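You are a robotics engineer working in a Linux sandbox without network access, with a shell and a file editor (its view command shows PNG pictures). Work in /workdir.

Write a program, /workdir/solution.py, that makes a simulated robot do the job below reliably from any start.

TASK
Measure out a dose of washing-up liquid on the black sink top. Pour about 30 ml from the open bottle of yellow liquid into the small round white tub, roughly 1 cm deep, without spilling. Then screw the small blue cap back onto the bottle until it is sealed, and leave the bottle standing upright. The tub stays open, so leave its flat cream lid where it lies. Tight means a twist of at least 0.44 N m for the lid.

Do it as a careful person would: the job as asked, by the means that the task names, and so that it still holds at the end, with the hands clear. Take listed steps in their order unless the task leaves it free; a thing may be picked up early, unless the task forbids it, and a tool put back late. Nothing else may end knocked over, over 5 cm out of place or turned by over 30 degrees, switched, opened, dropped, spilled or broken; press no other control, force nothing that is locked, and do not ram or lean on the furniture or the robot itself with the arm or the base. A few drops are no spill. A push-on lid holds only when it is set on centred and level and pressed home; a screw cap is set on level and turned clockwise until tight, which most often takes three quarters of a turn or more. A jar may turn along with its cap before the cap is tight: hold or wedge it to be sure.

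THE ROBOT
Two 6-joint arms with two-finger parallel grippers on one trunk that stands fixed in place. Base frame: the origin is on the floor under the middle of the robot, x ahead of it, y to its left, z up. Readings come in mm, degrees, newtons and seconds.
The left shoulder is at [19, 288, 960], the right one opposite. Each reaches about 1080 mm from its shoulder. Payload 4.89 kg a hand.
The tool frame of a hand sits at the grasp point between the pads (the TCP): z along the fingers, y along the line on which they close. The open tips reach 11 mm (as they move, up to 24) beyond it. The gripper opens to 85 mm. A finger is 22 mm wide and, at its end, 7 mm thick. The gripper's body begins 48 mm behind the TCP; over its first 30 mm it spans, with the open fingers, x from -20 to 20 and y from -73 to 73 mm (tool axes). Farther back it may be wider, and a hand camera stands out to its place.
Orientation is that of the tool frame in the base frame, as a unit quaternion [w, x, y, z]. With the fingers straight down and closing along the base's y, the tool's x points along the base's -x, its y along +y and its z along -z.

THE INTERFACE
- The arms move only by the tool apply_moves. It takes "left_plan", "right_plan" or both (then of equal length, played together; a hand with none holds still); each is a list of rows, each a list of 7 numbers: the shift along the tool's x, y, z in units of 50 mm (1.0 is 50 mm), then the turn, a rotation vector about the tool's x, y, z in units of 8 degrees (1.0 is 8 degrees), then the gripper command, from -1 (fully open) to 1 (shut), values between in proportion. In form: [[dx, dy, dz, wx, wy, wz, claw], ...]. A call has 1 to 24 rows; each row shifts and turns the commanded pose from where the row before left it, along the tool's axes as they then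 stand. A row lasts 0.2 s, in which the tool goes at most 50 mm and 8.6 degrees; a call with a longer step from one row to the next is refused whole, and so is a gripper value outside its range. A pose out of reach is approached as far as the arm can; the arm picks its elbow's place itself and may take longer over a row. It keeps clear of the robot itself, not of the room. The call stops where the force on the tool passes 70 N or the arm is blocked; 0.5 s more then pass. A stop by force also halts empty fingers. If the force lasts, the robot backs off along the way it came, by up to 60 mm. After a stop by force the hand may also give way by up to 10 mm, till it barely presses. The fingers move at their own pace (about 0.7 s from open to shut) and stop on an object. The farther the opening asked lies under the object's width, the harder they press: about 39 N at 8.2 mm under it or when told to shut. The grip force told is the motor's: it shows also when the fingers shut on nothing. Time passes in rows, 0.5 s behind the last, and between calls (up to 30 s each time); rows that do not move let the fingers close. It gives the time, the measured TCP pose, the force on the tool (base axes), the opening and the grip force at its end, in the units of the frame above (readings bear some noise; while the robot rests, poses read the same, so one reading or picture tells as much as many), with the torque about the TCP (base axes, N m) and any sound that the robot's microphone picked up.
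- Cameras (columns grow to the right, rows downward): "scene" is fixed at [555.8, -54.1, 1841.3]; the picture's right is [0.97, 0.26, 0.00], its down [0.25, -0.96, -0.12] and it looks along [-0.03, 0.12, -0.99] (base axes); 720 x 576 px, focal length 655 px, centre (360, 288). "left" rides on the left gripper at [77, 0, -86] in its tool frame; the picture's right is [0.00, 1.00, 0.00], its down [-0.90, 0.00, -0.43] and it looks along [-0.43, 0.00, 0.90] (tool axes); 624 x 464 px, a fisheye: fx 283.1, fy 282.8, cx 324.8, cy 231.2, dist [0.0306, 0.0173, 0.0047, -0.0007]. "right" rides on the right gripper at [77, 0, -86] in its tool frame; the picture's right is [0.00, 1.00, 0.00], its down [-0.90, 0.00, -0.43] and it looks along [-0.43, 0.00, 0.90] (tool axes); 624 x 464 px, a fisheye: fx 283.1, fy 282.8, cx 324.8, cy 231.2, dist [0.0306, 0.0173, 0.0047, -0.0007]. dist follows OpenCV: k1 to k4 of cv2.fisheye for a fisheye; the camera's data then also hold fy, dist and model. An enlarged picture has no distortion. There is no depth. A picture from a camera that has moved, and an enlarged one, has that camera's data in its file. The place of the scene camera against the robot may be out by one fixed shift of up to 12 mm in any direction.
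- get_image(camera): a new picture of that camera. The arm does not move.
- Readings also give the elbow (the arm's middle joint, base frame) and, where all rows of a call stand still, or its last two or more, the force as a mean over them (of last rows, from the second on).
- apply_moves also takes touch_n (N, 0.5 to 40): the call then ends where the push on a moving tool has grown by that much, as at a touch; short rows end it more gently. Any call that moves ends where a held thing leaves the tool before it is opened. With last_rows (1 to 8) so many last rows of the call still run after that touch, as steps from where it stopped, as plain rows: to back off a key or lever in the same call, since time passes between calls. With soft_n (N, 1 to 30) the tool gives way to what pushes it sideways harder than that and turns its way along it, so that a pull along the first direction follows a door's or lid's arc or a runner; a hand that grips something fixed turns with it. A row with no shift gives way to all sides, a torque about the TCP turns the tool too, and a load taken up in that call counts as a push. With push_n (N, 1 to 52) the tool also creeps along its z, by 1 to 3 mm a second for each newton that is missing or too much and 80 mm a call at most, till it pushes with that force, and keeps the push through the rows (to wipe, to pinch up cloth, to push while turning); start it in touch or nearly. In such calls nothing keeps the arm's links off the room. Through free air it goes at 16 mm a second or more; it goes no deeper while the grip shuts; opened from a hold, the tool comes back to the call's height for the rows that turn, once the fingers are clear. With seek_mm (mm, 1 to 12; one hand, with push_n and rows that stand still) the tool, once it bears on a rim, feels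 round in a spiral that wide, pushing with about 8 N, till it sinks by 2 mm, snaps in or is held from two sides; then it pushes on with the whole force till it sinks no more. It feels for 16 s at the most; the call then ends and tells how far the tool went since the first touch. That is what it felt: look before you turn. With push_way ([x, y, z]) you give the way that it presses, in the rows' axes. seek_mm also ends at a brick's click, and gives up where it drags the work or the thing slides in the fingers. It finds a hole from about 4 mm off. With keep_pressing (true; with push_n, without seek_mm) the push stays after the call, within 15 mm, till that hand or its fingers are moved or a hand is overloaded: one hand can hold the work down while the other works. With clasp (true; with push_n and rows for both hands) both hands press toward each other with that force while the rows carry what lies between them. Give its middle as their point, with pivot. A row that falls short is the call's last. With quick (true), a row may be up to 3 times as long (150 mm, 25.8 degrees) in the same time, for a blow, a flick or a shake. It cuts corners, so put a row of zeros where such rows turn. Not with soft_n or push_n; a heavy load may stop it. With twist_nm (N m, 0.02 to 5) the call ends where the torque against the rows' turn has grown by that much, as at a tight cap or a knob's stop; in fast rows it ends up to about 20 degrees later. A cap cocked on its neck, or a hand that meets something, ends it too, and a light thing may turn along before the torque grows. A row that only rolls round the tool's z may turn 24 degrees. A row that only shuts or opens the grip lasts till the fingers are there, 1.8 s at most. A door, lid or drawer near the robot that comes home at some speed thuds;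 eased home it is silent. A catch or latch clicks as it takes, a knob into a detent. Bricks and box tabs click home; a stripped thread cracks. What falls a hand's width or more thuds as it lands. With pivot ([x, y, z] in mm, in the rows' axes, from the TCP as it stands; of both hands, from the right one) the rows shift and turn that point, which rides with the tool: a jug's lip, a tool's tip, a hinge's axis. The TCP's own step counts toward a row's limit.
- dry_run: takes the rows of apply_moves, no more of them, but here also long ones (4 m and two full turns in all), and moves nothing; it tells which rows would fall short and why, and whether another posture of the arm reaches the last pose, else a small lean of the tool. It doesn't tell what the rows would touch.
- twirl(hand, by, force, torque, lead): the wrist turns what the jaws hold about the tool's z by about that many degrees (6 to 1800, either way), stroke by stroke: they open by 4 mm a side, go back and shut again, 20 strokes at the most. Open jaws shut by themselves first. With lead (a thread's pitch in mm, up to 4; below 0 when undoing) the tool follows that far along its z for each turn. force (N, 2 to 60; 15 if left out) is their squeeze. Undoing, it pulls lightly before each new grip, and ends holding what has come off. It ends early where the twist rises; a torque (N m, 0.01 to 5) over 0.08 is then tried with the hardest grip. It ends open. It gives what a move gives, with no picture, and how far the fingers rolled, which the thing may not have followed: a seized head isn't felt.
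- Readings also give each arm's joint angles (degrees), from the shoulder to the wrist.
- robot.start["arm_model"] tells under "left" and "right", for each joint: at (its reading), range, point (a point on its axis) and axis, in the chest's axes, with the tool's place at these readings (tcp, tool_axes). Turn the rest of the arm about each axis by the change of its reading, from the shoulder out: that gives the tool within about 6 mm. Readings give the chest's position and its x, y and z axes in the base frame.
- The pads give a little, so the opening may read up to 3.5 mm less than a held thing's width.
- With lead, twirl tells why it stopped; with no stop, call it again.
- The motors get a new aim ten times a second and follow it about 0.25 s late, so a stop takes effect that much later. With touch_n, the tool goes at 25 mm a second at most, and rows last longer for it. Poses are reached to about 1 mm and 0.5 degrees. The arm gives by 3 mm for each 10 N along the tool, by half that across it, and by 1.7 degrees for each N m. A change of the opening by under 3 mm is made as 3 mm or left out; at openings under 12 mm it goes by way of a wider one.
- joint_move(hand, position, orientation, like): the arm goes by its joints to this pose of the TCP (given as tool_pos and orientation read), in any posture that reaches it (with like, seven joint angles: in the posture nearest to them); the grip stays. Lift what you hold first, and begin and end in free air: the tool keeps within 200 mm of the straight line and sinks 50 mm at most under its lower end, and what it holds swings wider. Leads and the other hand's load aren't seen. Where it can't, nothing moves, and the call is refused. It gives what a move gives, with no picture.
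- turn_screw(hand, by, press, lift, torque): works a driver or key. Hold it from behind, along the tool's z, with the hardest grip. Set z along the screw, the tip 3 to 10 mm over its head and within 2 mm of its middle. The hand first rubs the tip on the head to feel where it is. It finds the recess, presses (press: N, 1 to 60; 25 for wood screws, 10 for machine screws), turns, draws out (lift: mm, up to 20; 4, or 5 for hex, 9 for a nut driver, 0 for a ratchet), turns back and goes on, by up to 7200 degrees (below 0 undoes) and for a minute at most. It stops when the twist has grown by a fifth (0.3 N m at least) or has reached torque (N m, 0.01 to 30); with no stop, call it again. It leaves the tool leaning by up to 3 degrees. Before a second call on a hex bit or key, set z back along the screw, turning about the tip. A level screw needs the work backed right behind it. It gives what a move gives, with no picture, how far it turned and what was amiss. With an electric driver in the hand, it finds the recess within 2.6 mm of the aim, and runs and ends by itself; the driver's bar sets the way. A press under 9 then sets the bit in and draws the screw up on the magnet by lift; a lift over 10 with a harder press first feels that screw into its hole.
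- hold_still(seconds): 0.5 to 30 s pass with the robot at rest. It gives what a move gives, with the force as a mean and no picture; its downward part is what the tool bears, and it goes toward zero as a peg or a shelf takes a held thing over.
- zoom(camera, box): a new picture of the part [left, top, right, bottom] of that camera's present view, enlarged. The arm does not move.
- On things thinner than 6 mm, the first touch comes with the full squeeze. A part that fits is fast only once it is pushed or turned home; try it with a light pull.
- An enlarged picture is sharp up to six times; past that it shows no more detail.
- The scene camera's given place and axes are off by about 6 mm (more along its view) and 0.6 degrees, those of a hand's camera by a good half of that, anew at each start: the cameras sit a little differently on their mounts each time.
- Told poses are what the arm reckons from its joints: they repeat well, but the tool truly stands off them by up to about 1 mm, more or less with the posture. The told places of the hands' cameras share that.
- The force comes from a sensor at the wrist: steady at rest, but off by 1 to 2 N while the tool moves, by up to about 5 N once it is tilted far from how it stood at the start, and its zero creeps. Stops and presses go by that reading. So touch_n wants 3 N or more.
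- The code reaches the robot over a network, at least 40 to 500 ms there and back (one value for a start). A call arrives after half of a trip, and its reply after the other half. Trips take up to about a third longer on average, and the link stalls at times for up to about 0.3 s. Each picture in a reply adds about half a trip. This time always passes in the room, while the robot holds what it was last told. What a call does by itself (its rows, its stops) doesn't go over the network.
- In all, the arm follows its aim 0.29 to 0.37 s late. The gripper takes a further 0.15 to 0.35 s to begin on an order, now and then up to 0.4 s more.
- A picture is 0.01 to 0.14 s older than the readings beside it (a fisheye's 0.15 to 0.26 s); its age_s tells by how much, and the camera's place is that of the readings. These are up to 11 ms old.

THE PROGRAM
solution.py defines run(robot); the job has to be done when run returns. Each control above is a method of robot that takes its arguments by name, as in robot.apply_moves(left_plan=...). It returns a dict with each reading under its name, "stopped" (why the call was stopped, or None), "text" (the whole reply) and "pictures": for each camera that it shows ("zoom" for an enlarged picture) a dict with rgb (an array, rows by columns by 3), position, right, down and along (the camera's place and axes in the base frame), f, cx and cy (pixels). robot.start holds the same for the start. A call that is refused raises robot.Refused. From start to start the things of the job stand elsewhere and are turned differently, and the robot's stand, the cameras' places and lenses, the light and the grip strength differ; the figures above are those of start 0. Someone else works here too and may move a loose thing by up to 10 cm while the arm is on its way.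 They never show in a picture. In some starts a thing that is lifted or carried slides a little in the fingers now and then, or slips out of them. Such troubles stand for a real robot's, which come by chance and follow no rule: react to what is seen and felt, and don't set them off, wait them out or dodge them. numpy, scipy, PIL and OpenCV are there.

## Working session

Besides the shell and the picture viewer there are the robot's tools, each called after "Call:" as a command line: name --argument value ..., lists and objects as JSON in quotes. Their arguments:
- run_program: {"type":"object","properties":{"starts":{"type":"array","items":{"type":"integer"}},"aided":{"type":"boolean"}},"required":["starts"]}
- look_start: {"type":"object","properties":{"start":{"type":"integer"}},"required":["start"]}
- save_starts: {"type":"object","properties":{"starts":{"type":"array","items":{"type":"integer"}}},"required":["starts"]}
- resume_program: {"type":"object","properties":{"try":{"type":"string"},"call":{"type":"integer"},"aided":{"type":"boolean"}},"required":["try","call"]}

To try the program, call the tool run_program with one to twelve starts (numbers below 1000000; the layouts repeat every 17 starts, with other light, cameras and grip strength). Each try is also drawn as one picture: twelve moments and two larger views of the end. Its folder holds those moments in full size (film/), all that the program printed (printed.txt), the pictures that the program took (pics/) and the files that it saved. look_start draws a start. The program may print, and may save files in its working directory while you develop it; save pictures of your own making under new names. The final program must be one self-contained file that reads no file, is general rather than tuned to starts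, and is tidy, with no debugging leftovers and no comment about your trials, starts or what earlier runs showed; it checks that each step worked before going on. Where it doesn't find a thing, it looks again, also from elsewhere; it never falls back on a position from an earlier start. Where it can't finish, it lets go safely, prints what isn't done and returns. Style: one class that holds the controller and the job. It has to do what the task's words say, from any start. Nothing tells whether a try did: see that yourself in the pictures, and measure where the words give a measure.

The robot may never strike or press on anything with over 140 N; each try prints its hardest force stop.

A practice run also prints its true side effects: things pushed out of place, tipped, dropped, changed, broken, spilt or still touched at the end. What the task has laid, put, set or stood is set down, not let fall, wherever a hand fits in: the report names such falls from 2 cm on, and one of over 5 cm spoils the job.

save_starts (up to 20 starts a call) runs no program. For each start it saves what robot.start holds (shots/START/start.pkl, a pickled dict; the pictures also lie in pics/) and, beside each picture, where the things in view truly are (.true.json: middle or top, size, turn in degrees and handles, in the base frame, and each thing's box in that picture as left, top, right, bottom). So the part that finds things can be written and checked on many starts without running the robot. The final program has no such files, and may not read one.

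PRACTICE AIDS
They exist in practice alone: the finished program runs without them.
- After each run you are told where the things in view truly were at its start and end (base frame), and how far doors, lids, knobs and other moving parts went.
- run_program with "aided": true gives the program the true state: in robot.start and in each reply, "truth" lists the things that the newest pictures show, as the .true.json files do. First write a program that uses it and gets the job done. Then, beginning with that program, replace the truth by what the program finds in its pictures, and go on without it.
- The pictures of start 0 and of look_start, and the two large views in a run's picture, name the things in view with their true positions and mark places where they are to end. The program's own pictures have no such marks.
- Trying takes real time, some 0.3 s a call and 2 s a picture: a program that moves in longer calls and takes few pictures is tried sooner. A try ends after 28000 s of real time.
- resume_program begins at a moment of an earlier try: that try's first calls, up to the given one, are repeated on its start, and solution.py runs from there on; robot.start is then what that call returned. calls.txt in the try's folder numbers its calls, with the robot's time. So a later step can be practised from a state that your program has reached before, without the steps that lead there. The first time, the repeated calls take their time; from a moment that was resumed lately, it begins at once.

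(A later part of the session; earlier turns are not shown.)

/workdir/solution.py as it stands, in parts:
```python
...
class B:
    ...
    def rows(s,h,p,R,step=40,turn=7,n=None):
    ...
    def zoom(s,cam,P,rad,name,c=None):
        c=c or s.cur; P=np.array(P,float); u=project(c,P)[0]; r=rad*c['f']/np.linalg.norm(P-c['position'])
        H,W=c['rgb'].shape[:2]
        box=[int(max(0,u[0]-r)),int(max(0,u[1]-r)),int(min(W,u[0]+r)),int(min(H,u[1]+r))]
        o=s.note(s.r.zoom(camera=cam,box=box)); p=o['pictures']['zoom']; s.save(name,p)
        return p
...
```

```bash
cd /workdir/dev; cat > main.py <<'E'
"""Pour a dose of washing-up liquid into the tub, then screw the cap onto the bottle.

The right hand holds the bottle from the side; the left hand looks about and works the cap.
Lengths are in mm, angles in degrees and volumes in ml. A pose is (position, rotation matrix).
"""
import cv2
import numpy as np
from scipy.optimize import least_squares
from scipy.spatial.transform import Rotation

UP = np.array([0.0, 0.0, 1.0])
TOP = 830.0

# Round things, as (place along the axis, radius).
RING = [(-1.4, 16.15), (1.4, 16.15)]
CAP = [(-8.0, 16.0), (8.0, 16.0)]
TUB = [(0.0, 34.0), (27.0, 39.0)]
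LID = [(0.0, 43.0), (10.0, 43.0)]
BORE = [(0.0, 28.0), (136.0, 28.0), (189.0, 12.0), (208.0, 12.0)]
RING_HEIGHT, BOTTLE_HEIGHT = 191.0, 208.0
GRASP = np.array([76.0, 0.0, -8.0])
CARRY = 45.0

# The furniture as boxes with rounded upright edges (low corner, high corner, rounding),
# measured from the front left corner of the black top.
FURNITURE = [
    (199, -8, 0, 600, 600, 1200, 0),        # side panel and appliance niche
    (512, -1500, 0, 600, 0, 1200, 0),       # back wall
    (390, -1500, 0, 600, 0, 170, 0),        # soap and sponge tray
    (360, -570, 0, 600, -370, 470, 0),      # body of the tap
    (253, -567, 260, 600, -442, 400, 0),    # spout
    (205, -1500, 720, 600, 0, 1200, 0),     # shelf
    (58, 253, 0, 58, 253, 150, 58),         # utensil pot
    (58, 253, 170, 58, 253, 270, 100),      # utensils
]
# The hand as balls (x, y, z, radius) in its tool frame, without the fingers.
HAND = [(0, 45, -63, 28), (0, -45, -63, 28), (0, 0, -105, 42), (78, 0, -96, 30),
        (-30, 0, -95, 24), (0, 0, -170, 42), (0, 0, -242, 55)]
MARGIN = 15.0
OPEN = 85.0


class DoseAndCap:
    """The controller of both arms and the job."""

    def __init__(self, robot):
        self.robot = robot
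        self.state = robot.start
        self.opening = {"left": OPEN, "right": OPEN}
        self.arms, self.mounts = {}, {}
        chest, axes = np.array(robot.start["chest position"]), np.array(robot.start["chest axes"])
        for hand in self.opening:
            model, picture = robot.start["arm_model"][hand], robot.start["pictures"][hand]
            self.arms[hand] = {
                "at": np.array(model["at"]), "range": np.array(model["range"]),
                "points": np.array(model["point"]) @ axes + chest,
                "axes": np.array(model["axis"]) @ axes,
                "tcp": np.array(model["tcp"]) @ axes + chest,
                "tool": (np.array(model["tool_axes"]) @ axes).T}
            place, turn = self.pose(hand)
            self.mounts[hand] = {"position": turn.T @ (picture["position"] - place)}
            self.mounts[hand].update({key: turn.T @ picture[key] for key in ("right", "down", "along")})
        self.camera_error = {"left": np.zeros(3), "right": np.zeros(3)}
        self.corner = None      # front left corner of the black top
        self.places = {}        # foot points of the things on the top
        self.held = None        # the bottle's neck ring in the right hand's tool frame

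    # ------------------------------------------------------------------ geometry

    @staticmethod
    def spin(axis, degrees):
        return cv2.Rodrigues(np.asarray(axis, float) * np.radians(degrees))[0]

    @staticmethod
    def bearing(degrees):
        return np.array([np.cos(np.radians(degrees)), np.sin(np.radians(degrees)), 0.0])

    def downward(self, yaw=0.0, lean=0.0):
        """Fingers down, facing yaw; a positive lean tips them forward and the camera low."""
        return self.spin(UP, yaw) @ self.spin([0, 1, 0], -lean) @ np.diag([-1.0, 1.0, -1.0])

    def sideways(self, heading, roll=0.0):
        """Fingers level along heading, camera on top, rolled to the right."""
        return np.column_stack([UP, self.bearing(heading - 90), self.bearing(heading)]) @ self.spin(UP, roll)

    @staticmethod
    def between(start, end, step, turn):
        """Evenly spaced poses after start, up to and including end."""
        twist = Rotation.from_matrix(start[1].T @ end[1]).as_rotvec()
        shift = end[0] - start[0]
        count = int(np.ceil(max(np.linalg.norm(shift) / step, np.degrees(np.linalg.norm(twist)) / turn, 1)))
        return [(start[0] + shift * part, start[1] @ cv2.Rodrigues(twist * part)[0])
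                for part in np.arange(1, count + 1) / count]

    @staticmethod
    def round_body(origin, profile, axis=UP):
        """Points on the circles of a round thing."""
        across = np.cross(axis, [0.36, 0.8, 0.48])
        across /= np.linalg.norm(across)
        angles = np.linspace(0, 2 * np.pi, 72, endpoint=False)
        circle = np.outer(np.cos(angles), across) + np.outer(np.sin(angles), np.cross(axis, across))
        return np.vstack([origin + along * axis + radius * circle for along, radius in profile])

    # ------------------------------------------------------------------ motion

    def pose(self, hand):
        w, x, y, z = self.state[hand + "_orientation"]
        return np.array(self.state[hand + "_tool_pos"]), Rotation.from_quat([x, y, z, w]).as_matrix()

    def play(self, hand, rows, **options):
        claw = 1.0 - 2.0 * self.opening[hand] / OPEN
        plan = [[float(value) for value in row] + [claw] for row in rows]
        self.state = self.robot.apply_moves(**{hand + "_plan": plan}, **options)
        return self.state["stopped"]

    def attempt(self, hand, path, step=35.0, turn=7.0, **options):
        """Move through the poses and come to rest; gives the reason for a stop, if any."""
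        poses = [self.pose(hand)]
        for pose in path:
            poses += self.between(poses[-1], pose, step, turn)
        poses = poses[1:] + poses[-1:]
        for first in range(0, len(poses), 24):
            rows, (place, axes) = [], self.pose(hand)
            for next_place, next_axes in poses[first:first + 24]:
                twist = Rotation.from_matrix(axes.T @ next_axes).as_rotvec(degrees=True)
                rows.append([*(axes.T @ (next_place - place) / 50.0), *(twist / 8.0)])
                place, axes = next_place, next_axes
            stopped = self.play(hand, rows, **options)
            if stopped:
                return stopped
        return None

    def move(self, hand, path, **options):
        stopped = self.attempt(hand, path, **options)
        if stopped:
            raise RuntimeError(f"the {hand} hand was stopped: {stopped}")
        if np.linalg.norm(self.pose(hand)[0] - path[-1][0]) > 8.0:
            raise RuntimeError(f"the {hand} hand did not reach its place")

    def grip(self, hand, opening):
        """Drive the fingers to an opening; gives the width at which they end."""
        self.opening[hand] = opening
        self.play(hand, np.zeros((2, 6)))
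        return self.state[hand + "_grip_width"]

    def shifted(self, hand, shift):
        place, axes = self.pose(hand)
        return place + shift, axes

    # ------------------------------------------------------------------ clearance

    def chain(self, hand, angles):
        """The points and axes of the joints and the tool's pose at these joint angles."""
        arm = self.arms[hand]
        turn, shift, points, axes = np.eye(3), np.zeros(3), [], []
        for point, axis, angle in zip(arm["points"], arm["axes"], angles - arm["at"]):
            points.append(turn @ point + shift)
            axes.append(turn @ axis)
            joint = self.spin(axis, angle)
            shift, turn = shift + turn @ (point - joint @ point), turn @ joint
        return np.array(points), np.array(axes), turn @ arm["tcp"] + shift, turn @ arm["tool"]

    def posture(self, hand, pose, angles):
        """Joint angles near the given ones that reach the pose, or None."""
        low, high = self.arms[hand]["range"].T
        for _ in range(12):
            points, axes, place, turn = self.chain(hand, angles)
            error = np.r_[pose[0] - place, 200.0 * cv2.Rodrigues(pose[1] @ turn.T)[0].ravel()]
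            if np.linalg.norm(error) < 1.0:
                usable = np.all((angles >= low) & (angles <= high)) and abs(angles[5]) > 12.0
                return angles if usable else None
            jacobian = np.vstack([np.cross(axes, place - points).T, 200.0 * axes.T])
            angles = angles + np.degrees(
                jacobian.T @ np.linalg.solve(jacobian @ jacobian.T + 100.0 * np.eye(6), error))
        return None

    def balls(self, hand, angles, opening):
        """Balls that cover the arm; the last column marks those that must stay off the top."""
        points, _, place, turn = self.chain(hand, angles)
        tool = [(*ball, 1) for ball in HAND]
        for side in (1, -1):
            tool += [(0, side * (opening / 2 + 10), -25, 16, 0), (0, side * (opening / 2 + 2), 6, 11, 0)]
        if hand == "right" and self.held is not None:
            tool += [(*(self.held - [drop, 0, 0]), radius, 0)
                     for drop, radius in ((0, 17), (55, 29), (110, 29), (160, 29))]
        tool = np.array(tool, float)
        tool[:, :3] = tool[:, :3] @ turn.T + place
        links = [points[3] + (points[4] - points[3]) * part for part in np.linspace(0, 1, 6)]
        links += [(points[4] + points[5]) / 2, points[5]]
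        return np.vstack([tool, [(*point, 50, 1) for point in links]])

    def sweep(self, hand, path, opening):
        """The balls of the arm all along a path, or None if it cannot follow it."""
        angles, pose, swept = np.array(self.state[hand + "_joint angles"]), self.pose(hand), []
        for goal in path:
            for pose in self.between(pose, goal, 50.0, 20.0):
                angles = self.posture(hand, pose, angles)
                if angles is None:
                    return None
                swept.append(self.balls(hand, angles, opening))
        return np.array(swept)

    def arm_now(self, hand):
        return self.balls(hand, np.array(self.state[hand + "_joint angles"]), self.state[hand + "_grip_width"])

    @staticmethod
    def gap_between(balls, others):
        balls, others = balls.reshape(-1, 5), others.reshape(-1, 5)
        apart = np.linalg.norm(balls[:, None, :3] - others[None, :, :3], axis=2)
        return (apart - balls[:, None, 3] - others[None, :, 3]).min()

    def gap_to_room(self, balls, things):
        """The least gap between the balls and the top, the furniture and the named things."""
        balls = balls.reshape(-1, 5)
        boxes = [np.array(box) + [*self.corner, *self.corner, 0] for box in FURNITURE]
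        for name, radius, height in (("tub", 39, 27), ("lid", 43, 10), ("cap", 18, 32), ("bottle", 29, 208)):
            if name in things and name in self.places:
                boxes.append([*self.places[name], *(self.places[name] + height * UP), radius])
        boxes, centres = np.array(boxes), balls[:, None, :3]
        outside = np.maximum(np.maximum(boxes[:, :3] - centres, centres - boxes[:, 3:6]), 0.0)
        level = np.maximum(np.hypot(outside[..., 0], outside[..., 1]) - boxes[:, 6], 0.0)
        gaps = np.hypot(level, outside[..., 2]).min(axis=1) - balls[:, 3]
        over_top = (balls[:, 2] - balls[:, 3] - TOP)[balls[:, 4] > 0]
        return min(gaps.min(), over_top.min())

    def clearance(self, hand, path, opening=None, things=("tub", "lid", "bottle"), other_arm=True):
        swept = self.sweep(hand, path, self.opening[hand] if opening is None else opening)
        if swept is None:
            return -np.inf
        gap = self.gap_to_room(swept, things)
        if other_arm:
            gap = min(gap, self.gap_between(swept, self.arm_now("left" if hand == "right" else "right")))
        return gap

    @staticmethod
    def choose(options, gap_of):
        """The first option with room to spare, else the roomiest that fits at all, else None."""
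        best, best_gap = None, 0.0
        for option in options:
            gap = gap_of(option)
            if gap >= MARGIN:
                return option
            if gap > best_gap:
                best, best_gap = option, gap
        return best

    # ------------------------------------------------------------------ pictures

    @staticmethod
    def project(picture, points):
        offsets = np.asarray(points) - picture["position"]
        x, y, z = (offsets @ picture[key] for key in ("right", "down", "along"))
        if picture.get("model") == "fisheye":
            radius = np.hypot(x, y) + 1e-9
            angle = np.arctan2(radius, z)
            scale = angle * np.polyval([*picture["dist"][::-1], 1.0], angle ** 2) / radius
        else:
            scale = 1.0 / z
        return np.stack([picture["cx"] + picture["f"] * x * scale,
                         picture["cy"] + picture.get("fy", picture["f"]) * y * scale], axis=-1)

    @staticmethod
    def rays(picture, pixels):
        flat = (np.asarray(pixels, float) - [picture["cx"], picture["cy"]]) / [
            picture["f"], picture.get("fy", picture["f"])]
        radius = np.linalg.norm(flat, axis=1) + 1e-9
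        angle = np.arctan(radius)
        if picture.get("model") == "fisheye":
            angles = np.linspace(0.0, 1.5, 600)
            angle = np.interp(radius, angles * np.polyval([*picture["dist"][::-1], 1.0], angles ** 2), angles)
        local = np.column_stack([flat * (np.sin(angle) / radius)[:, None], np.cos(angle)])
        return local @ np.array([picture["right"], picture["down"], picture["along"]])

    def corrected(self, hand, picture):
        return dict(picture, position=picture["position"] + self.pose(hand)[1] @ self.camera_error[hand])

    def look(self, hand):
        self.state = self.robot.get_image(camera=hand)
        return self.corrected(hand, self.state["pictures"][hand])

    def look_closely(self, hand, point, radius):
        """An enlarged picture of what lies within radius of the point, or None if out of view."""
        place, turn = self.pose(hand)
        camera = dict(self.robot.start["pictures"][hand], **{key: turn @ value for key, value in self.mounts[hand].items()})
        camera["position"] = camera["position"] + place
        middle, size = self.project(camera, point), camera["rgb"].shape[1::-1]
        if np.any(middle < 0) or np.any(middle > size):
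            return None
        half = camera["f"] * radius / np.linalg.norm(point - camera["position"])
        box = np.r_[np.maximum(middle - half, 0), np.minimum(middle + half, size)]
        reply = self.robot.zoom(camera=hand, box=[int(value) for value in box])
        return self.corrected(hand, reply["pictures"]["zoom"])

    def sample(self, picture, points):
        """The colours that the picture shows at a two-dimensional array of points."""
        pixels = self.project(picture, points).astype(np.float32)
        return cv2.remap(picture["rgb"].astype(np.float32), pixels, None, cv2.INTER_LINEAR)

    @staticmethod
    def channels(picture):
        return cv2.split(cv2.GaussianBlur(picture["rgb"].astype(np.float32), (0, 0), 0.7))

    def cap_coloured(self, picture):
        red, green, blue = self.channels(picture)
        return ((np.minimum(green, blue) - red > 0.33 * np.maximum(green, blue) + 5)
                & (blue < 1.55 * green + 4) & (green < 1.3 * blue + 4))

    def yellow(self, picture):
        red, green, blue = self.channels(picture)
        return ((np.minimum(red, green) - blue > 0.42 * np.maximum(red, green) + 6)
                & (red < 1.2 * green) & (green < 1.25 * red))

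    def outlines(self, picture, mask, join=5):
        """The rays round each patch of the mask, largest first."""
        mask = cv2.morphologyEx(mask.astype(np.uint8), cv2.MORPH_CLOSE, np.ones((join, join), np.uint8))
        hulls = [cv2.convexHull(contour) for contour in
                 cv2.findContours(mask, cv2.RETR_EXTERNAL, cv2.CHAIN_APPROX_SIMPLE)[0]]
        hulls = sorted((hull for hull in hulls if cv2.contourArea(hull) > 40), key=cv2.contourArea, reverse=True)
        return [self.rays(picture, hull[:, 0]) for hull in hulls[:6]]

    @staticmethod
    def fit(picture, outline, body, guess, toward=None):
        """Fit the points body(numbers) to an outline, or only to its side toward a direction.

        Gives the numbers and the misfit in mm.
        """
        ahead = outline.mean(axis=0)
        ahead /= np.linalg.norm(ahead)
        across = np.cross(ahead, picture["down"] if toward is None else toward)
        across /= np.linalg.norm(across)
        angles = np.radians(np.arange(0, 360, 10) if toward is None else np.arange(-30, 31, 5))
        ways = np.outer(np.sin(angles), across) + np.outer(np.cos(angles), np.cross(across, ahead))
        seen = (outline @ ways.T / (outline @ ahead)[:, None]).max(axis=0) + 0.5 / picture["f"]

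        def gaps(numbers):
            points = body(numbers) - picture["position"]
            depths = points @ ahead
            return ((points @ ways.T / depths[:, None]).max(axis=0) - seen) * depths.mean()

        result = least_squares(gaps, guess, loss="soft_l1", f_scale=0.4, max_nfev=40)
        return result.x, np.abs(result.fun).mean()

    def fit_standing(self, picture, outline, profile, height):
        """Fit an upright round thing whose origin is at this height; gives origin and misfit."""
        ray = outline.mean(axis=0)
        reach = (height - picture["position"][2]) / ray[2]
        if not 40.0 < reach < 1000.0:
            return None, np.inf
        guess = (picture["position"] + ray * reach)[:2]
        spot, misfit = self.fit(picture, outline, lambda xy: self.round_body(np.r_[xy, height], profile), guess)
        return np.r_[spot, height], misfit

    def fit_near(self, picture, profile, guess, axis=UP):
        """The middle of a cap-coloured thing near the guess, from its place and size in the picture."""
        if picture is None:
            return None
        fits = [self.fit(picture, outline, lambda place: self.round_body(place, profile, axis), guess)
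                for outline in self.outlines(picture, self.cap_coloured(picture), 15)]
        fits = [(misfit, place) for place, misfit in fits if misfit < 0.8 and np.linalg.norm(place - guess) < 40.0]
        return min(fits, key=lambda entry: entry[0])[1] if fits else None

    # ------------------------------------------------------------------ finding things

    def find_corner(self, picture):
        """The corner where the black top meets the white top and the floor."""
        xs, ys = np.arange(380.0, 660.0, 2.0), np.arange(-200.0, 340.0, 2.0)
        grid = np.stack([*np.meshgrid(xs, ys, indexing="ij"), np.full((len(xs), len(ys)), TOP)], axis=-1)
        light = np.log(self.sample(picture, grid).mean(axis=2) + 8.0)
        rise = np.median(light[xs > 560][:, 6:] - light[xs > 560][:, :-6], axis=0) * (ys[3:-3] > 100)
        side = ys[3 + np.argmax(rise)]
        black = light[:, (ys < side - 10) & (ys > side - 380)]
        fall = np.median(black[:-8] - black[8:], axis=1)
        if rise.max() < 0.7 or fall.max() < 0.3:
            return None
        return np.array([xs[4 + np.argmax(fall)], side, TOP])

    def on_top(self, place, reach=0.0):
        x, y, _ = place - self.corner
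        return 0.0 < x < 420.0 and -560.0 < y < reach

    def find_bottle(self, picture):
        """The foot of the standing bottle, from its neck ring and the liquid under it."""
        found = []
        for outline in self.outlines(picture, self.cap_coloured(picture), 7):
            ring, misfit = self.fit_standing(picture, outline, RING, TOP + RING_HEIGHT)
            if misfit < 2.0 and self.on_top(ring, 120.0):
                found.append((misfit, ring - RING_HEIGHT * UP))
        return min(found, key=lambda entry: entry[0])[1] if found else None

    def find_discs(self, picture):
        """Bright round things on the black top, as (yellowness, outline)."""
        xs, ys = np.arange(-60.0, 460.0, 3.0), np.arange(-620.0, 60.0, 3.0)
        grid = self.corner + np.stack([*np.meshgrid(xs, ys, indexing="ij"), np.full((len(xs), len(ys)), 20.0)], axis=-1)
        light = np.log(self.sample(picture, grid).mean(axis=2) + 12.0)

        def ring_of(radius):
            return np.array([np.roll(light, np.round(self.bearing(angle)[:2] * radius / 3).astype(int), (0, 1))
                             for angle in range(0, 360, 20)])

        score = cv2.blur(np.quantile(ring_of(30.0) - ring_of(56.0), 0.3, axis=0), (3, 3))
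        red, green, blue = self.channels(picture)
        grey, discs = (red + green + blue) / 3, []
        for _ in range(4):
            peak = np.unravel_index(np.argmax(score), score.shape)
            if score[peak] < 0.4:
                break
            middle = grid[peak]
            score[np.linalg.norm(grid - middle, axis=2) < 60.0] = 0.0
            zone = np.zeros(grey.shape, np.uint8)
            edge = self.project(picture, self.round_body(middle, [(-20.0, 48.0), (7.0, 50.0)]))
            cv2.fillConvexPoly(zone, cv2.convexHull(edge.astype(np.int32)), 1)
            dark, bright = np.percentile(grey[zone > 0], [8, 88])
            mask = (zone > 0) & (grey > dark + 0.33 * (bright - dark))
            outlines = self.outlines(picture, mask, 3)
            if outlines and self.on_top(middle):
                mask &= grey > (dark + bright) / 2
                discs.append((np.median((red - blue)[mask] / grey[mask]), outlines[0]))
        return discs
E
cat > hook1.py <<'E'


def run(robot):
    import pickle
    np.set_printoptions(precision=1,suppress=True,linewidth=200)
    s=DoseAndCap(robot); T={}
    def keep(name,pic):
        for t in s.state.get('truth',[]) or []:
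            n=t['name']
            if n=='lid' and t['size'][0]<40: n='cap'
            T[n]=t
        pickle.dump((pic,{k:v for k,v in s.state.items() if k!='pictures'}),open(name+'.pkl','wb')); return pic
    s.move('right',[(np.array([400,-250,1200.]),s.downward())])
    s.move('left',[(np.array([500,0,1190.]),s.downward(0,12))]); keep('survey',s.look('left'))
    s.move('left',[(np.array([400,300,1230.]),s.downward())])
    x,y,z,w=Rotation.from_matrix(s.sideways(30)).as_quat()
    s.state=robot.joint_move(hand='right',position=[480,-200,1150],orientation=[w,x,y,z],like=[-10,-25,0,130,15,-50,0])
    bot=np.array(T['detergent bottle']['centre']); bot[2]=TOP; h=40; R=s.sideways(h); d=s.bearing(h)
    g=bot+RING_HEIGHT*UP-R@GRASP
    s.move('right',[(g-130*d+150*UP,R),(g-130*d+60*UP,R)]); keep('a0',s.look('right'))
    bot=np.array(T['detergent bottle']['centre']); bot[2]=TOP; g=bot+RING_HEIGHT*UP-R@GRASP
    s.move('right',[(g-75*d,R)]); keep('a1',s.look('right')); keep('a1z',s.look_closely('right',bot+RING_HEIGHT*UP,35))
    bot=np.array(T['detergent bottle']['centre']); bot[2]=TOP; g=bot+RING_HEIGHT*UP-R@GRASP
    s.move('right',[(g,R)],step=15); s.grip('right',0); keep('g0',s.look('right')); keep('g0z',s.look_closely('right',bot+165*UP,62))
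    tub=np.array(T['food tub']['centre']); tub[2]=TOP
    def pp(th,h=25):
        R=s.sideways(h,th); t=np.radians(th)
        lip=tub+s.bearing(h+90)*8+UP*max(15+60*np.sin(t)+113*np.cos(t),22+208*np.cos(t)+16*np.sin(t)+23*np.clip((30-th)/10,0,1))
        return lip-R@(GRASP+[17,13,0]),R
    s.move('right',[s.shifted('right',45*UP),pp(0)],step=20); keep('g1',s.look('right'))
    s.move('right',[pp(t) for t in (10,20,30,40)],step=20,turn=5); keep('p40',s.look('right'))
E
cat main.py hook1.py > ../solution.py; python -c "import ast;ast.parse(open('../solution.py').read())"
```

```text
(no output)
```

Call:
run_program --starts '[0,3,6,9,13,15,16]' --aided true

```text
start 0: the program crashed; ended at 4 s after 3 calls; force stops 0; side effects: none; picture: runs/009_start0/film.png
truly, at the start (base frame, mm): detergent bottle middle [511.0, -13.0, 935.0], turned -40.0 degrees; food tub middle [714.0, -98.0, 844.0], turned -94.0 degrees; air fryer timer dial middle [748.0, 347.0, 1066.0], turned to 0.0 degrees (shut 0.0, open 270.0); silicone spoon middle [550.0, 448.0, 965.0], turned -90.0 degrees; kitchen tap lever middle [900.0, -219.0, 1029.0], turned to 0.0 degrees (shut 0.0, open 90.0); lid middle [570.0, 220.0, 838.0], turned -90.0 degrees; silicone spoon middle [503.0, 495.0, 966.0], turned 180.0 degrees; air fryer temperature dial middle [748.0, 437.0, 1066.0], turned to 0.0 degrees (shut 0.0, open 270.0); silicone spoon middle [597.0, 495.0, 965.0], turned 0.0 degrees
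truly, at the end (base frame, mm): detergent bottle middle [511.0, -13.0, 935.0], turned -40.0 degrees; food tub middle [714.0, -98.0, 844.0], turned -94.0 degrees; lid middle [570.0, 220.0, 838.0], turned -90.0 degrees; air fryer timer dial middle [748.0, 347.0, 1066.0], turned to 0.0 degrees (shut 0.0, open 270.0); lid middle [770.0, 0.0, 835.0], turned -90.0 degrees
truly, parts that move: air fryer timer dial turns from 0 (shut) to 270 (open) degrees: 0 at the start, 0 to 0 on the way, 0 at the end; kitchen tap lever turns from 0 (shut) to 90 (open) degrees: 0 at the start, 0 to 0 on the way, 0 at the end; air fryer temperature dial turns from 0 (shut) to 270 (open) degrees: 0 at the start, 0 to 0 on the way, 0 at the end
Traceback (most recent call last):
  File "solution.py", line 432, in run
    s.move('left',[(np.array([500,0,1190.]),s.downward(0,12))]); keep('survey',s.look('left'))
                                                                               ~~~~~~^^^^^^^^
  File "solution.py", line 279, in look
    return self.corrected(hand, self.state["pictures"][hand])
           ~~~~~~~~~~~~~~^^^^^^^^^^^^^^^^^^^^^^^^^^^^^^^^^^^^
  File "solution.py", line 275, in corrected
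    return dict(picture, position=picture["position"] + self.pose(hand)[1] @ self.camera_error[hand])
                                                        ~~~~~~~~~^^^^^^
  File "solution.py", line 107, in pose
    w, x, y, z = self.state[hand + "_orientation"]
                 ~~~~~~~~~~^^^^^^^^^^^^^^^^^^^^^^^
KeyError: 'left_orientation'

start 3: the program crashed; ended at 4 s after 3 calls; force stops 0; side effects: none; picture: runs/009_start3/film.png
truly, at the start (base frame, mm): detergent bottle middle [670.0, -122.0, 934.0], turned 163.0 degrees; food tub middle [569.0, -87.0, 844.0], turned 89.0 degrees
truly, at the end (base frame, mm): detergent bottle middle [670.0, -122.0, 934.0], turned 163.0 degrees; food tub middle [569.0, -87.0, 844.0], turned 89.0 degrees; lid middle [570.0, 170.0, 838.0], turned -90.0 degrees; air fryer timer dial middle [748.0, 297.0, 1066.0], turned to 0.0 degrees (shut 0.0, open 270.0); lid middle [770.0, -50.0, 835.0], turned -90.0 degrees
truly, parts that move: air fryer timer dial turns from 0 (shut) to 270 (open) degrees: 0 at the start, 0 to 0 on the way, 0 at the end
Traceback (most recent call last):
  File "solution.py", line 432, in run
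    s.move('left',[(np.array([500,0,1190.]),s.downward(0,12))]); keep('survey',s.look('left'))
                                                                               ~~~~~~^^^^^^^^
  File "solution.py", line 279, in look
    return self.corrected(hand, self.state["pictures"][hand])
           ~~~~~~~~~~~~~~^^^^^^^^^^^^^^^^^^^^^^^^^^^^^^^^^^^^
  File "solution.py", line 275, in corrected
    return dict(picture, position=picture["position"] + self.pose(hand)[1] @ self.camera_error[hand])
                                                        ~~~~~~~~~^^^^^^
  File "solution.py", line 107, in pose
    w, x, y, z = self.state[hand + "_orientation"]
                 ~~~~~~~~~~^^^^^^^^^^^^^^^^^^^^^^^
KeyError: 'left_orientation'

start 6: the program crashed; ended at 5 s after 3 calls; force stops 0; side effects: none; picture: runs/009_start6/film.png
truly, at the start (base frame, mm): detergent bottle middle [715.0, 114.0, 934.0], turned -156.0 degrees; food tub middle [696.0, -179.0, 844.0], turned -9.0 degrees; silicone spoon middle [600.0, 398.0, 965.0], turned -90.0 degrees; air fryer timer dial middle [798.0, 297.0, 1066.0], turned to 0.0 degrees (shut 0.0, open 270.0); air fryer temperature dial middle [798.0, 387.0, 1066.0], turned to 0.0 degrees (shut 0.0, open 270.0); silicone spoon middle [553.0, 445.0, 966.0], turned 180.0 degrees; silicone spoon middle [647.0, 445.0, 965.0], turned 0.0 degrees; silicone spoon middle [600.0, 491.0, 961.0], turned 89.0 degrees; white cloth middle [595.0, 599.0, 1264.0], its own corners [[498.0, 604.0, 955.0], [692.0, 595.0, 947.0], [703.0, 616.0, 1160.0], [496.0, 606.0, 1156.0]], 3% lying open; squashed roll of baking paper middle [880.0, 390.0, 1176.0], turned -90.0 degrees; utensil pot middle [600.0, 445.0, 898.0],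 turned -90.0 degrees; air fryer basket middle [854.0, 342.0, 922.0], slid to 0.0 (shut 0.0, open 145.0); lid middle [620.0, 170.0, 838.0], turned -90.0 degrees
truly, at the end (base frame, mm): detergent bottle middle [715.0, 114.0, 934.0], turned -156.0 degrees; food tub middle [696.0, -179.0, 844.0], turned -9.0 degrees; lid middle [620.0, 170.0, 838.0], turned -90.0 degrees; air fryer timer dial middle [798.0, 297.0, 1066.0], turned to 0.0 degrees (shut 0.0, open 270.0)
truly, parts that move: air fryer timer dial turns from 0 (shut) to 270 (open) degrees: 0 at the start, 0 to 0 on the way, 0 at the end; air fryer temperature dial turns from 0 (shut) to 270 (open) degrees: 0 at the start, 0 to 0 on the way, 0 at the end; air fryer basket slides from 0 (shut) to 145 (open) mm: 0 at the start, 0 to 0 on the way, 0 at the end
Traceback (most recent call last):
  File "solution.py", line 432, in run
    s.move('left',[(np.array([500,0,1190.]),s.downward(0,12))]); keep('survey',s.look('left'))
                                                                               ~~~~~~^^^^^^^^
  File "solution.py", line 279, in look
    return self.corrected(hand, self.state["pictures"][hand])
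           ~~~~~~~~~~~~~~^^^^^^^^^^^^^^^^^^^^^^^^^^^^^^^^^^^^
  File "solution.py", line 275, in corrected
    return dict(picture, position=picture["position"] + self.pose(hand)[1] @ self.camera_error[hand])
                                                        ~~~~~~~~~^^^^^^
  File "solution.py", line 107, in pose
    w, x, y, z = self.state[hand + "_orientation"]
                 ~~~~~~~~~~^^^^^^^^^^^^^^^^^^^^^^^
KeyError: 'left_orientation'

start 9: the program crashed; ended at 5 s after 3 calls; force stops 0; side effects: none; picture: runs/009_start9/film.png
truly, at the start (base frame, mm): detergent bottle middle [751.0, 106.0, 934.0], turned 69.0 degrees; food tub middle [612.0, -66.0, 844.0], turned -160.0 degrees; air fryer timer dial middle [698.0, 347.0, 1066.0], turned to 0.0 degrees (shut 0.0, open 270.0); air fryer temperature dial middle [698.0, 437.0, 1066.0], turned to 0.0 degrees (shut 0.0, open 270.0); silicone spoon middle [500.0, 448.0, 965.0], turned -90.0 degrees; silicone spoon middle [547.0, 495.0, 965.0], turned 0.0 degrees; squashed roll of baking paper middle [780.0, 440.0, 1176.0], turned -90.0 degrees; silicone spoon middle [453.0, 495.0, 966.0], turned 180.0 degrees; silicone spoon middle [500.0, 540.0, 961.0], turned 89.0 degrees; white cloth middle [495.0, 649.0, 1264.0], its own corners [[398.0, 654.0, 955.0], [592.0, 645.0, 947.0], [604.0, 666.0, 1160.0], [396.0, 655.0, 1156.0]], 3% lying open; utensil pot middle [500.0, 495.0, 898.0], turned -90.0 degrees; air fryer basket middle [754.0, 392.0, 922.0], slid to 0.0 (shut 0.0, open 145.0); lid middle [520.0, 220.0, 838.0], turned -90.0 degrees
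truly, at the end (base frame, mm): detergent bottle middle [751.0, 106.0, 934.0], turned 69.0 degrees; food tub middle [612.0, -66.0, 844.0], turned -160.0 degrees; lid middle [520.0, 220.0, 838.0], turned -90.0 degrees; lid middle [720.0, 0.0, 835.0], turned -90.0 degrees; air fryer timer dial middle [698.0, 347.0, 1066.0], turned to 0.0 degrees (shut 0.0, open 270.0); soap dispenser pump middle [870.0, 29.0, 988.0], slid to -0.0 (shut 0.0, open 13.0); kitchen tap lever middle [850.0, -219.0, 1029.0], turned to 0.0 degrees (shut 0.0, open 90.0)
truly, parts that move: air fryer timer dial turns from 0 (shut) to 270 (open) degrees: 0 at the start, 0 to 0 on the way, 0 at the end; air fryer temperature dial turns from 0 (shut) to 270 (open) degrees: 0 at the start, 0 to 0 on the way, 0 at the end; air fryer basket slides from 0 (shut) to 145 (open) mm: 0 at the start, 0 to 0 on the way, 0 at the end; soap dispenser pump slides from 0 (shut) to 13 (open) mm: -0 at the start, -0 to -0 on the way, -0 at the end; kitchen tap lever turns from 0 (shut) to 90 (open) degrees: 0 at the start, 0 to 0 on the way, 0 at the end
Traceback (most recent call last):
  File "solution.py", line 432, in run
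    s.move('left',[(np.array([500,0,1190.]),s.downward(0,12))]); keep('survey',s.look('left'))
                                                                               ~~~~~~^^^^^^^^
  File "solution.py", line 279, in look
    return self.corrected(hand, self.state["pictures"][hand])
           ~~~~~~~~~~~~~~^^^^^^^^^^^^^^^^^^^^^^^^^^^^^^^^^^^^
  File "solution.py", line 275, in corrected
    return dict(picture, position=picture["position"] + self.pose(hand)[1] @ self.camera_error[hand])
                                                        ~~~~~~~~~^^^^^^
  File "solution.py", line 107, in pose
    w, x, y, z = self.state[hand + "_orientation"]
                 ~~~~~~~~~~^^^^^^^^^^^^^^^^^^^^^^^
KeyError: 'left_orientation'

start 13: the program crashed; ended at 5 s after 3 calls; force stops 0; side effects: none; picture: runs/009_start13/film.png
truly, at the start (base frame, mm): detergent bottle middle [655.0, 154.0, 934.0], turned 176.0 degrees; food tub middle [637.0, -171.0, 844.0], turned 17.0 degrees; silicone spoon middle [550.0, 398.0, 965.0], turned -90.0 degrees; silicone spoon middle [503.0, 445.0, 966.0], turned 180.0 degrees; air fryer timer dial middle [748.0, 297.0, 1066.0], turned to 0.0 degrees (shut 0.0, open 270.0); silicone spoon middle [597.0, 445.0, 965.0], turned 0.0 degrees; white cloth middle [545.0, 599.0, 1264.0], its own corners [[448.0, 604.0, 955.0], [642.0, 595.0, 947.0], [653.0, 616.0, 1160.0], [446.0, 606.0, 1156.0]], 3% lying open; air fryer temperature dial middle [748.0, 387.0, 1066.0], turned to 0.0 degrees (shut 0.0, open 270.0); silicone spoon middle [550.0, 491.0, 961.0], turned 89.0 degrees; lid middle [570.0, 170.0, 838.0], turned -90.0 degrees; utensil pot middle [550.0, 445.0, 898.0], turned -90.0 degrees; squashed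 roll of baking paper middle [830.0, 390.0, 1176.0], turned -90.0 degrees
truly, at the end (base frame, mm): detergent bottle middle [655.0, 154.0, 934.0], turned 176.0 degrees; food tub middle [637.0, -171.0, 844.0], turned 17.0 degrees; lid middle [570.0, 170.0, 838.0], turned -90.0 degrees; air fryer timer dial middle [748.0, 297.0, 1066.0], turned to 0.0 degrees (shut 0.0, open 270.0); lid middle [770.0, -50.0, 835.0], turned -90.0 degrees
truly, parts that move: air fryer timer dial turns from 0 (shut) to 270 (open) degrees: 0 at the start, 0 to 0 on the way, 0 at the end; air fryer temperature dial turns from 0 (shut) to 270 (open) degrees: 0 at the start, 0 to 0 on the way, 0 at the end
Traceback (most recent call last):
  File "solution.py", line 432, in run
    s.move('left',[(np.array([500,0,1190.]),s.downward(0,12))]); keep('survey',s.look('left'))
                                                                               ~~~~~~^^^^^^^^
  File "solution.py", line 279, in look
    return self.corrected(hand, self.state["pictures"][hand])
           ~~~~~~~~~~~~~~^^^^^^^^^^^^^^^^^^^^^^^^^^^^^^^^^^^^
  File "solution.py", line 275, in corrected
    return dict(picture, position=picture["position"] + self.pose(hand)[1] @ self.camera_error[hand])
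                                                        ~~~~~~~~~^^^^^^
  File "solution.py", line 107, in pose
    w, x, y, z = self.state[hand + "_orientation"]
                 ~~~~~~~~~~^^^^^^^^^^^^^^^^^^^^^^^
KeyError: 'left_orientation'

start 15: the program crashed; ended at 4 s after 3 calls; force stops 0; side effects: none; picture: runs/009_start15/film.png
truly, at the start (base frame, mm): detergent bottle middle [610.0, -42.0, 934.0], turned -113.0 degrees; food tub middle [808.0, -152.0, 844.0], turned 1.0 degrees; silicone spoon middle [550.0, 398.0, 965.0], turned -90.0 degrees; air fryer timer dial middle [748.0, 297.0, 1066.0], turned to 0.0 degrees (shut 0.0, open 270.0); silicone spoon middle [503.0, 445.0, 966.0], turned 180.0 degrees; silicone spoon middle [597.0, 445.0, 965.0], turned 0.0 degrees; air fryer temperature dial middle [748.0, 387.0, 1066.0], turned to 0.0 degrees (shut 0.0, open 270.0); lid middle [570.0, 170.0, 838.0], turned -90.0 degrees; silicone spoon middle [550.0, 490.0, 961.0], turned 89.0 degrees; white cloth middle [545.0, 599.0, 1264.0], its own corners [[448.0, 604.0, 955.0], [642.0, 595.0, 947.0], [653.0, 615.0, 1160.0], [446.0, 605.0, 1156.0]], 3% lying open; squashed roll of baking paper middle [830.0, 390.0, 1176.0], turned -90.0 degrees
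truly, at the end (base frame, mm): detergent bottle middle [610.0, -42.0, 934.0], turned -113.0 degrees; food tub middle [808.0, -152.0, 844.0], turned 1.0 degrees; lid middle [570.0, 170.0, 838.0], turned -90.0 degrees; air fryer timer dial middle [748.0, 297.0, 1066.0], turned to 0.0 degrees (shut 0.0, open 270.0); lid middle [770.0, -50.0, 835.0], turned -90.0 degrees
truly, parts that move: air fryer timer dial turns from 0 (shut) to 270 (open) degrees: 0 at the start, 0 to 0 on the way, 0 at the end; air fryer temperature dial turns from 0 (shut) to 270 (open) degrees: 0 at the start, 0 to 0 on the way, 0 at the end
Traceback (most recent call last):
  File "solution.py", line 432, in run
    s.move('left',[(np.array([500,0,1190.]),s.downward(0,12))]); keep('survey',s.look('left'))
                                                                               ~~~~~~^^^^^^^^
  File "solution.py", line 279, in look
    return self.corrected(hand, self.state["pictures"][hand])
           ~~~~~~~~~~~~~~^^^^^^^^^^^^^^^^^^^^^^^^^^^^^^^^^^^^
  File "solution.py", line 275, in corrected
    return dict(picture, position=picture["position"] + self.pose(hand)[1] @ self.camera_error[hand])
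                                                        ~~~~~~~~~^^^^^^
  File "solution.py", line 107, in pose
    w, x, y, z = self.state[hand + "_orientation"]
                 ~~~~~~~~~~^^^^^^^^^^^^^^^^^^^^^^^
KeyError: 'left_orientation'

start 16: the program crashed; ended at 6 s after 3 calls; force stops 0; side effects: none; picture: runs/009_start16/film.png
truly, at the start (base frame, mm): detergent bottle middle [606.0, 82.0, 934.0], turned 153.0 degrees; food tub middle [465.0, -69.0, 844.0], turned -126.0 degrees; air fryer timer dial middle [698.0, 347.0, 1066.0], turned to 0.0 degrees (shut 0.0, open 270.0); silicone spoon middle [500.0, 448.0, 965.0], turned -90.0 degrees; air fryer temperature dial middle [698.0, 437.0, 1066.0], turned to 0.0 degrees (shut 0.0, open 270.0); silicone spoon middle [547.0, 495.0, 965.0], turned 0.0 degrees; silicone spoon middle [453.0, 495.0, 966.0], turned 180.0 degrees; lid middle [520.0, 220.0, 838.0], turned -90.0 degrees; squashed roll of baking paper middle [780.0, 440.0, 1176.0], turned -90.0 degrees; silicone spoon middle [500.0, 540.0, 961.0], turned 89.0 degrees; utensil pot middle [500.0, 495.0, 898.0], turned -90.0 degrees; air fryer basket middle [754.0, 392.0, 922.0], slid to 0.0 (shut 0.0, open 145.0); white cloth middle [495.0, 649.0, 1264.0], its own corners [[398.0, 654.0, 955.0], [592.0, 645.0, 947.0], [604.0, 666.0, 1160.0], [396.0, 655.0, 1156.0]], 3% lying open
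truly, at the end (base frame, mm): detergent bottle middle [606.0, 82.0, 934.0], turned 153.0 degrees; food tub middle [465.0, -69.0, 844.0], turned -126.0 degrees; lid middle [520.0, 220.0, 838.0], turned -90.0 degrees; lid middle [720.0, 0.0, 835.0], turned -90.0 degrees; air fryer timer dial middle [698.0, 347.0, 1066.0], turned to 0.0 degrees (shut 0.0, open 270.0); soap dispenser pump middle [870.0, 29.0, 988.0], slid to -0.0 (shut 0.0, open 13.0); kitchen tap lever middle [850.0, -219.0, 1029.0], turned to 0.0 degrees (shut 0.0, open 90.0)
truly, parts that move: air fryer timer dial turns from 0 (shut) to 270 (open) degrees: 0 at the start, 0 to 0 on the way, 0 at the end; air fryer temperature dial turns from 0 (shut) to 270 (open) degrees: 0 at the start, 0 to 0 on the way, 0 at the end; air fryer basket slides from 0 (shut) to 145 (open) mm: 0 at the start, 0 to 0 on the way, 0 at the end; soap dispenser pump slides from 0 (shut) to 13 (open) mm: -0 at the start, -0 to -0 on the way, -0 at the end; kitchen tap lever turns from 0 (shut) to 90 (open) degrees: 0 at the start, 0 to 0 on the way, 0 at the end
Traceback (most recent call last):
  File "solution.py", line 432, in run
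    s.move('left',[(np.array([500,0,1190.]),s.downward(0,12))]); keep('survey',s.look('left'))
                                                                               ~~~~~~^^^^^^^^
  File "solution.py", line 279, in look
    return self.corrected(hand, self.state["pictures"][hand])
           ~~~~~~~~~~~~~~^^^^^^^^^^^^^^^^^^^^^^^^^^^^^^^^^^^^
  File "solution.py", line 275, in corrected
    return dict(picture, position=picture["position"] + self.pose(hand)[1] @ self.camera_error[hand])
                                                        ~~~~~~~~~^^^^^^
  File "solution.py", line 107, in pose
    w, x, y, z = self.state[hand + "_orientation"]
                 ~~~~~~~~~~^^^^^^^^^^^^^^^^^^^^^^^
KeyError: 'left_orientation'
```

```bash
cd /workdir/dev; python - <<'E'
s=open('main.py').read()
s=s.replace('''        self.state = self.robot.get_image(camera=hand)
        return self.corrected(hand, self.state["pictures"][hand])''','''        return self.corrected(hand, self.robot.get_image(camera=hand)["pictures"][hand])''')
open('main.py','w').write(s)
h=open('hook1.py').read()
h=h.replace("    s=DoseAndCap(robot); T={}\n","    robot=Spy(robot); s=DoseAndCap(robot); T=robot.T\n").replace('''        for t in s.state.get('truth',[]) or []:
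            n=t['name']
            if n=='lid' and t['size'][0]<40: n='cap'
            T[n]=t
''','').replace("{k:v for k,v in s.state.items() if k!='pictures'}","dict({k:v for k,v in s.state.items() if k!='pictures'},T=dict(T))")
open('hook1.py','w').write(h)
E
cat > spy.py <<'E'


class Spy:
    def __init__(s,r):
        s.r=r; s.start=r.start; s.Refused=r.Refused; s.T={}; s.see(r.start); s.n=0
    def see(s,o):
        for t in o.get('truth',[]) or []:
            n=t['name']
            if n=='lid' and t['size'][0]<40: n='cap'
            s.T[n]=t
        return o
    def __getattr__(s,k):
        f=getattr(s.r,k)
        def g(**kw):
            s.n+=1
            return s.see(f(**kw))
        return g
E
cat main.py spy.py hook1.py > ../solution.py; rm -rf ../runs/009_*
```

```text
(no output)
```

Call:
run_program --starts '[3]' --aided true

```text
start 3: the program ran to its end; ended at 26 s after 18 calls; force stops 0; side effects: detergent tipped; detergent is still touched; picture: runs/010_start3/film.png
truly, at the start (base frame, mm): detergent bottle middle [670.0, -122.0, 934.0], turned 163.0 degrees; food tub middle [569.0, -87.0, 844.0], turned 89.0 degrees
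truly, at the end (base frame, mm): detergent bottle middle [532.0, -8.0, 950.0], turned 155.0 degrees; food tub middle [569.0, -87.0, 844.0], turned 89.0 degrees; lid middle [570.0, 170.0, 838.0], turned -90.0 degrees; lid middle [770.0, -50.0, 835.0], turned -90.0 degrees; silicone spoon middle [503.0, 445.0, 966.0], turned 180.0 degrees; silicone spoon middle [550.0, 398.0, 965.0], turned -90.0 degrees; white cloth middle [545.0, 599.0, 1264.0], its own corners [[448.0, 604.0, 955.0], [642.0, 595.0, 947.0], [653.0, 616.0, 1160.0], [446.0, 606.0, 1156.0]], 3% lying open; silicone spoon middle [597.0, 445.0, 965.0], turned 0.0 degrees; silicone spoon middle [550.0, 491.0, 961.0], turned 89.0 degrees; air fryer timer dial middle [748.0, 297.0, 1066.0], turned to 0.0 degrees (shut 0.0, open 270.0); soap dispenser pump middle [920.0, -118.0, 988.0], slid to -0.0 (shut 0.0, open 13.0); air fryer temperature dial middle [748.0, 387.0, 1066.0], turned to 0.0 degrees (shut 0.0, open 270.0); soap dispenser middle [920.0, -128.0, 898.0], turned -90.0 degrees; utensil pot middle [550.0, 445.0, 898.0], turned -90.0 degrees; air fryer basket middle [804.0, 342.0, 922.0], slid to 0.0 (shut 0.0, open 145.0); squashed roll of baking paper middle [830.0, 390.0, 1176.0], turned -90.0 degrees
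truly, parts that move: air fryer timer dial turns from 0 (shut) to 270 (open) degrees: 0 at the start, 0 to 0 on the way, 0 at the end; air fryer temperature dial turns from 0 (shut) to 270 (open) degrees: 0 at the start, 0 to 0 on the way, 0 at the end; kitchen tap lever turns from 0 (shut) to 90 (open) degrees: 0 at the start, 0 to 0 on the way, 0 at the end; soap dispenser pump slides from 0 (shut) to 13 (open) mm: -0 at the start, -0 to -0 on the way, -0 at the end; air fryer basket slides from 0 (shut) to 145 (open) mm: 0 at the start, 0 to 0 on the way, 0 at the end
```

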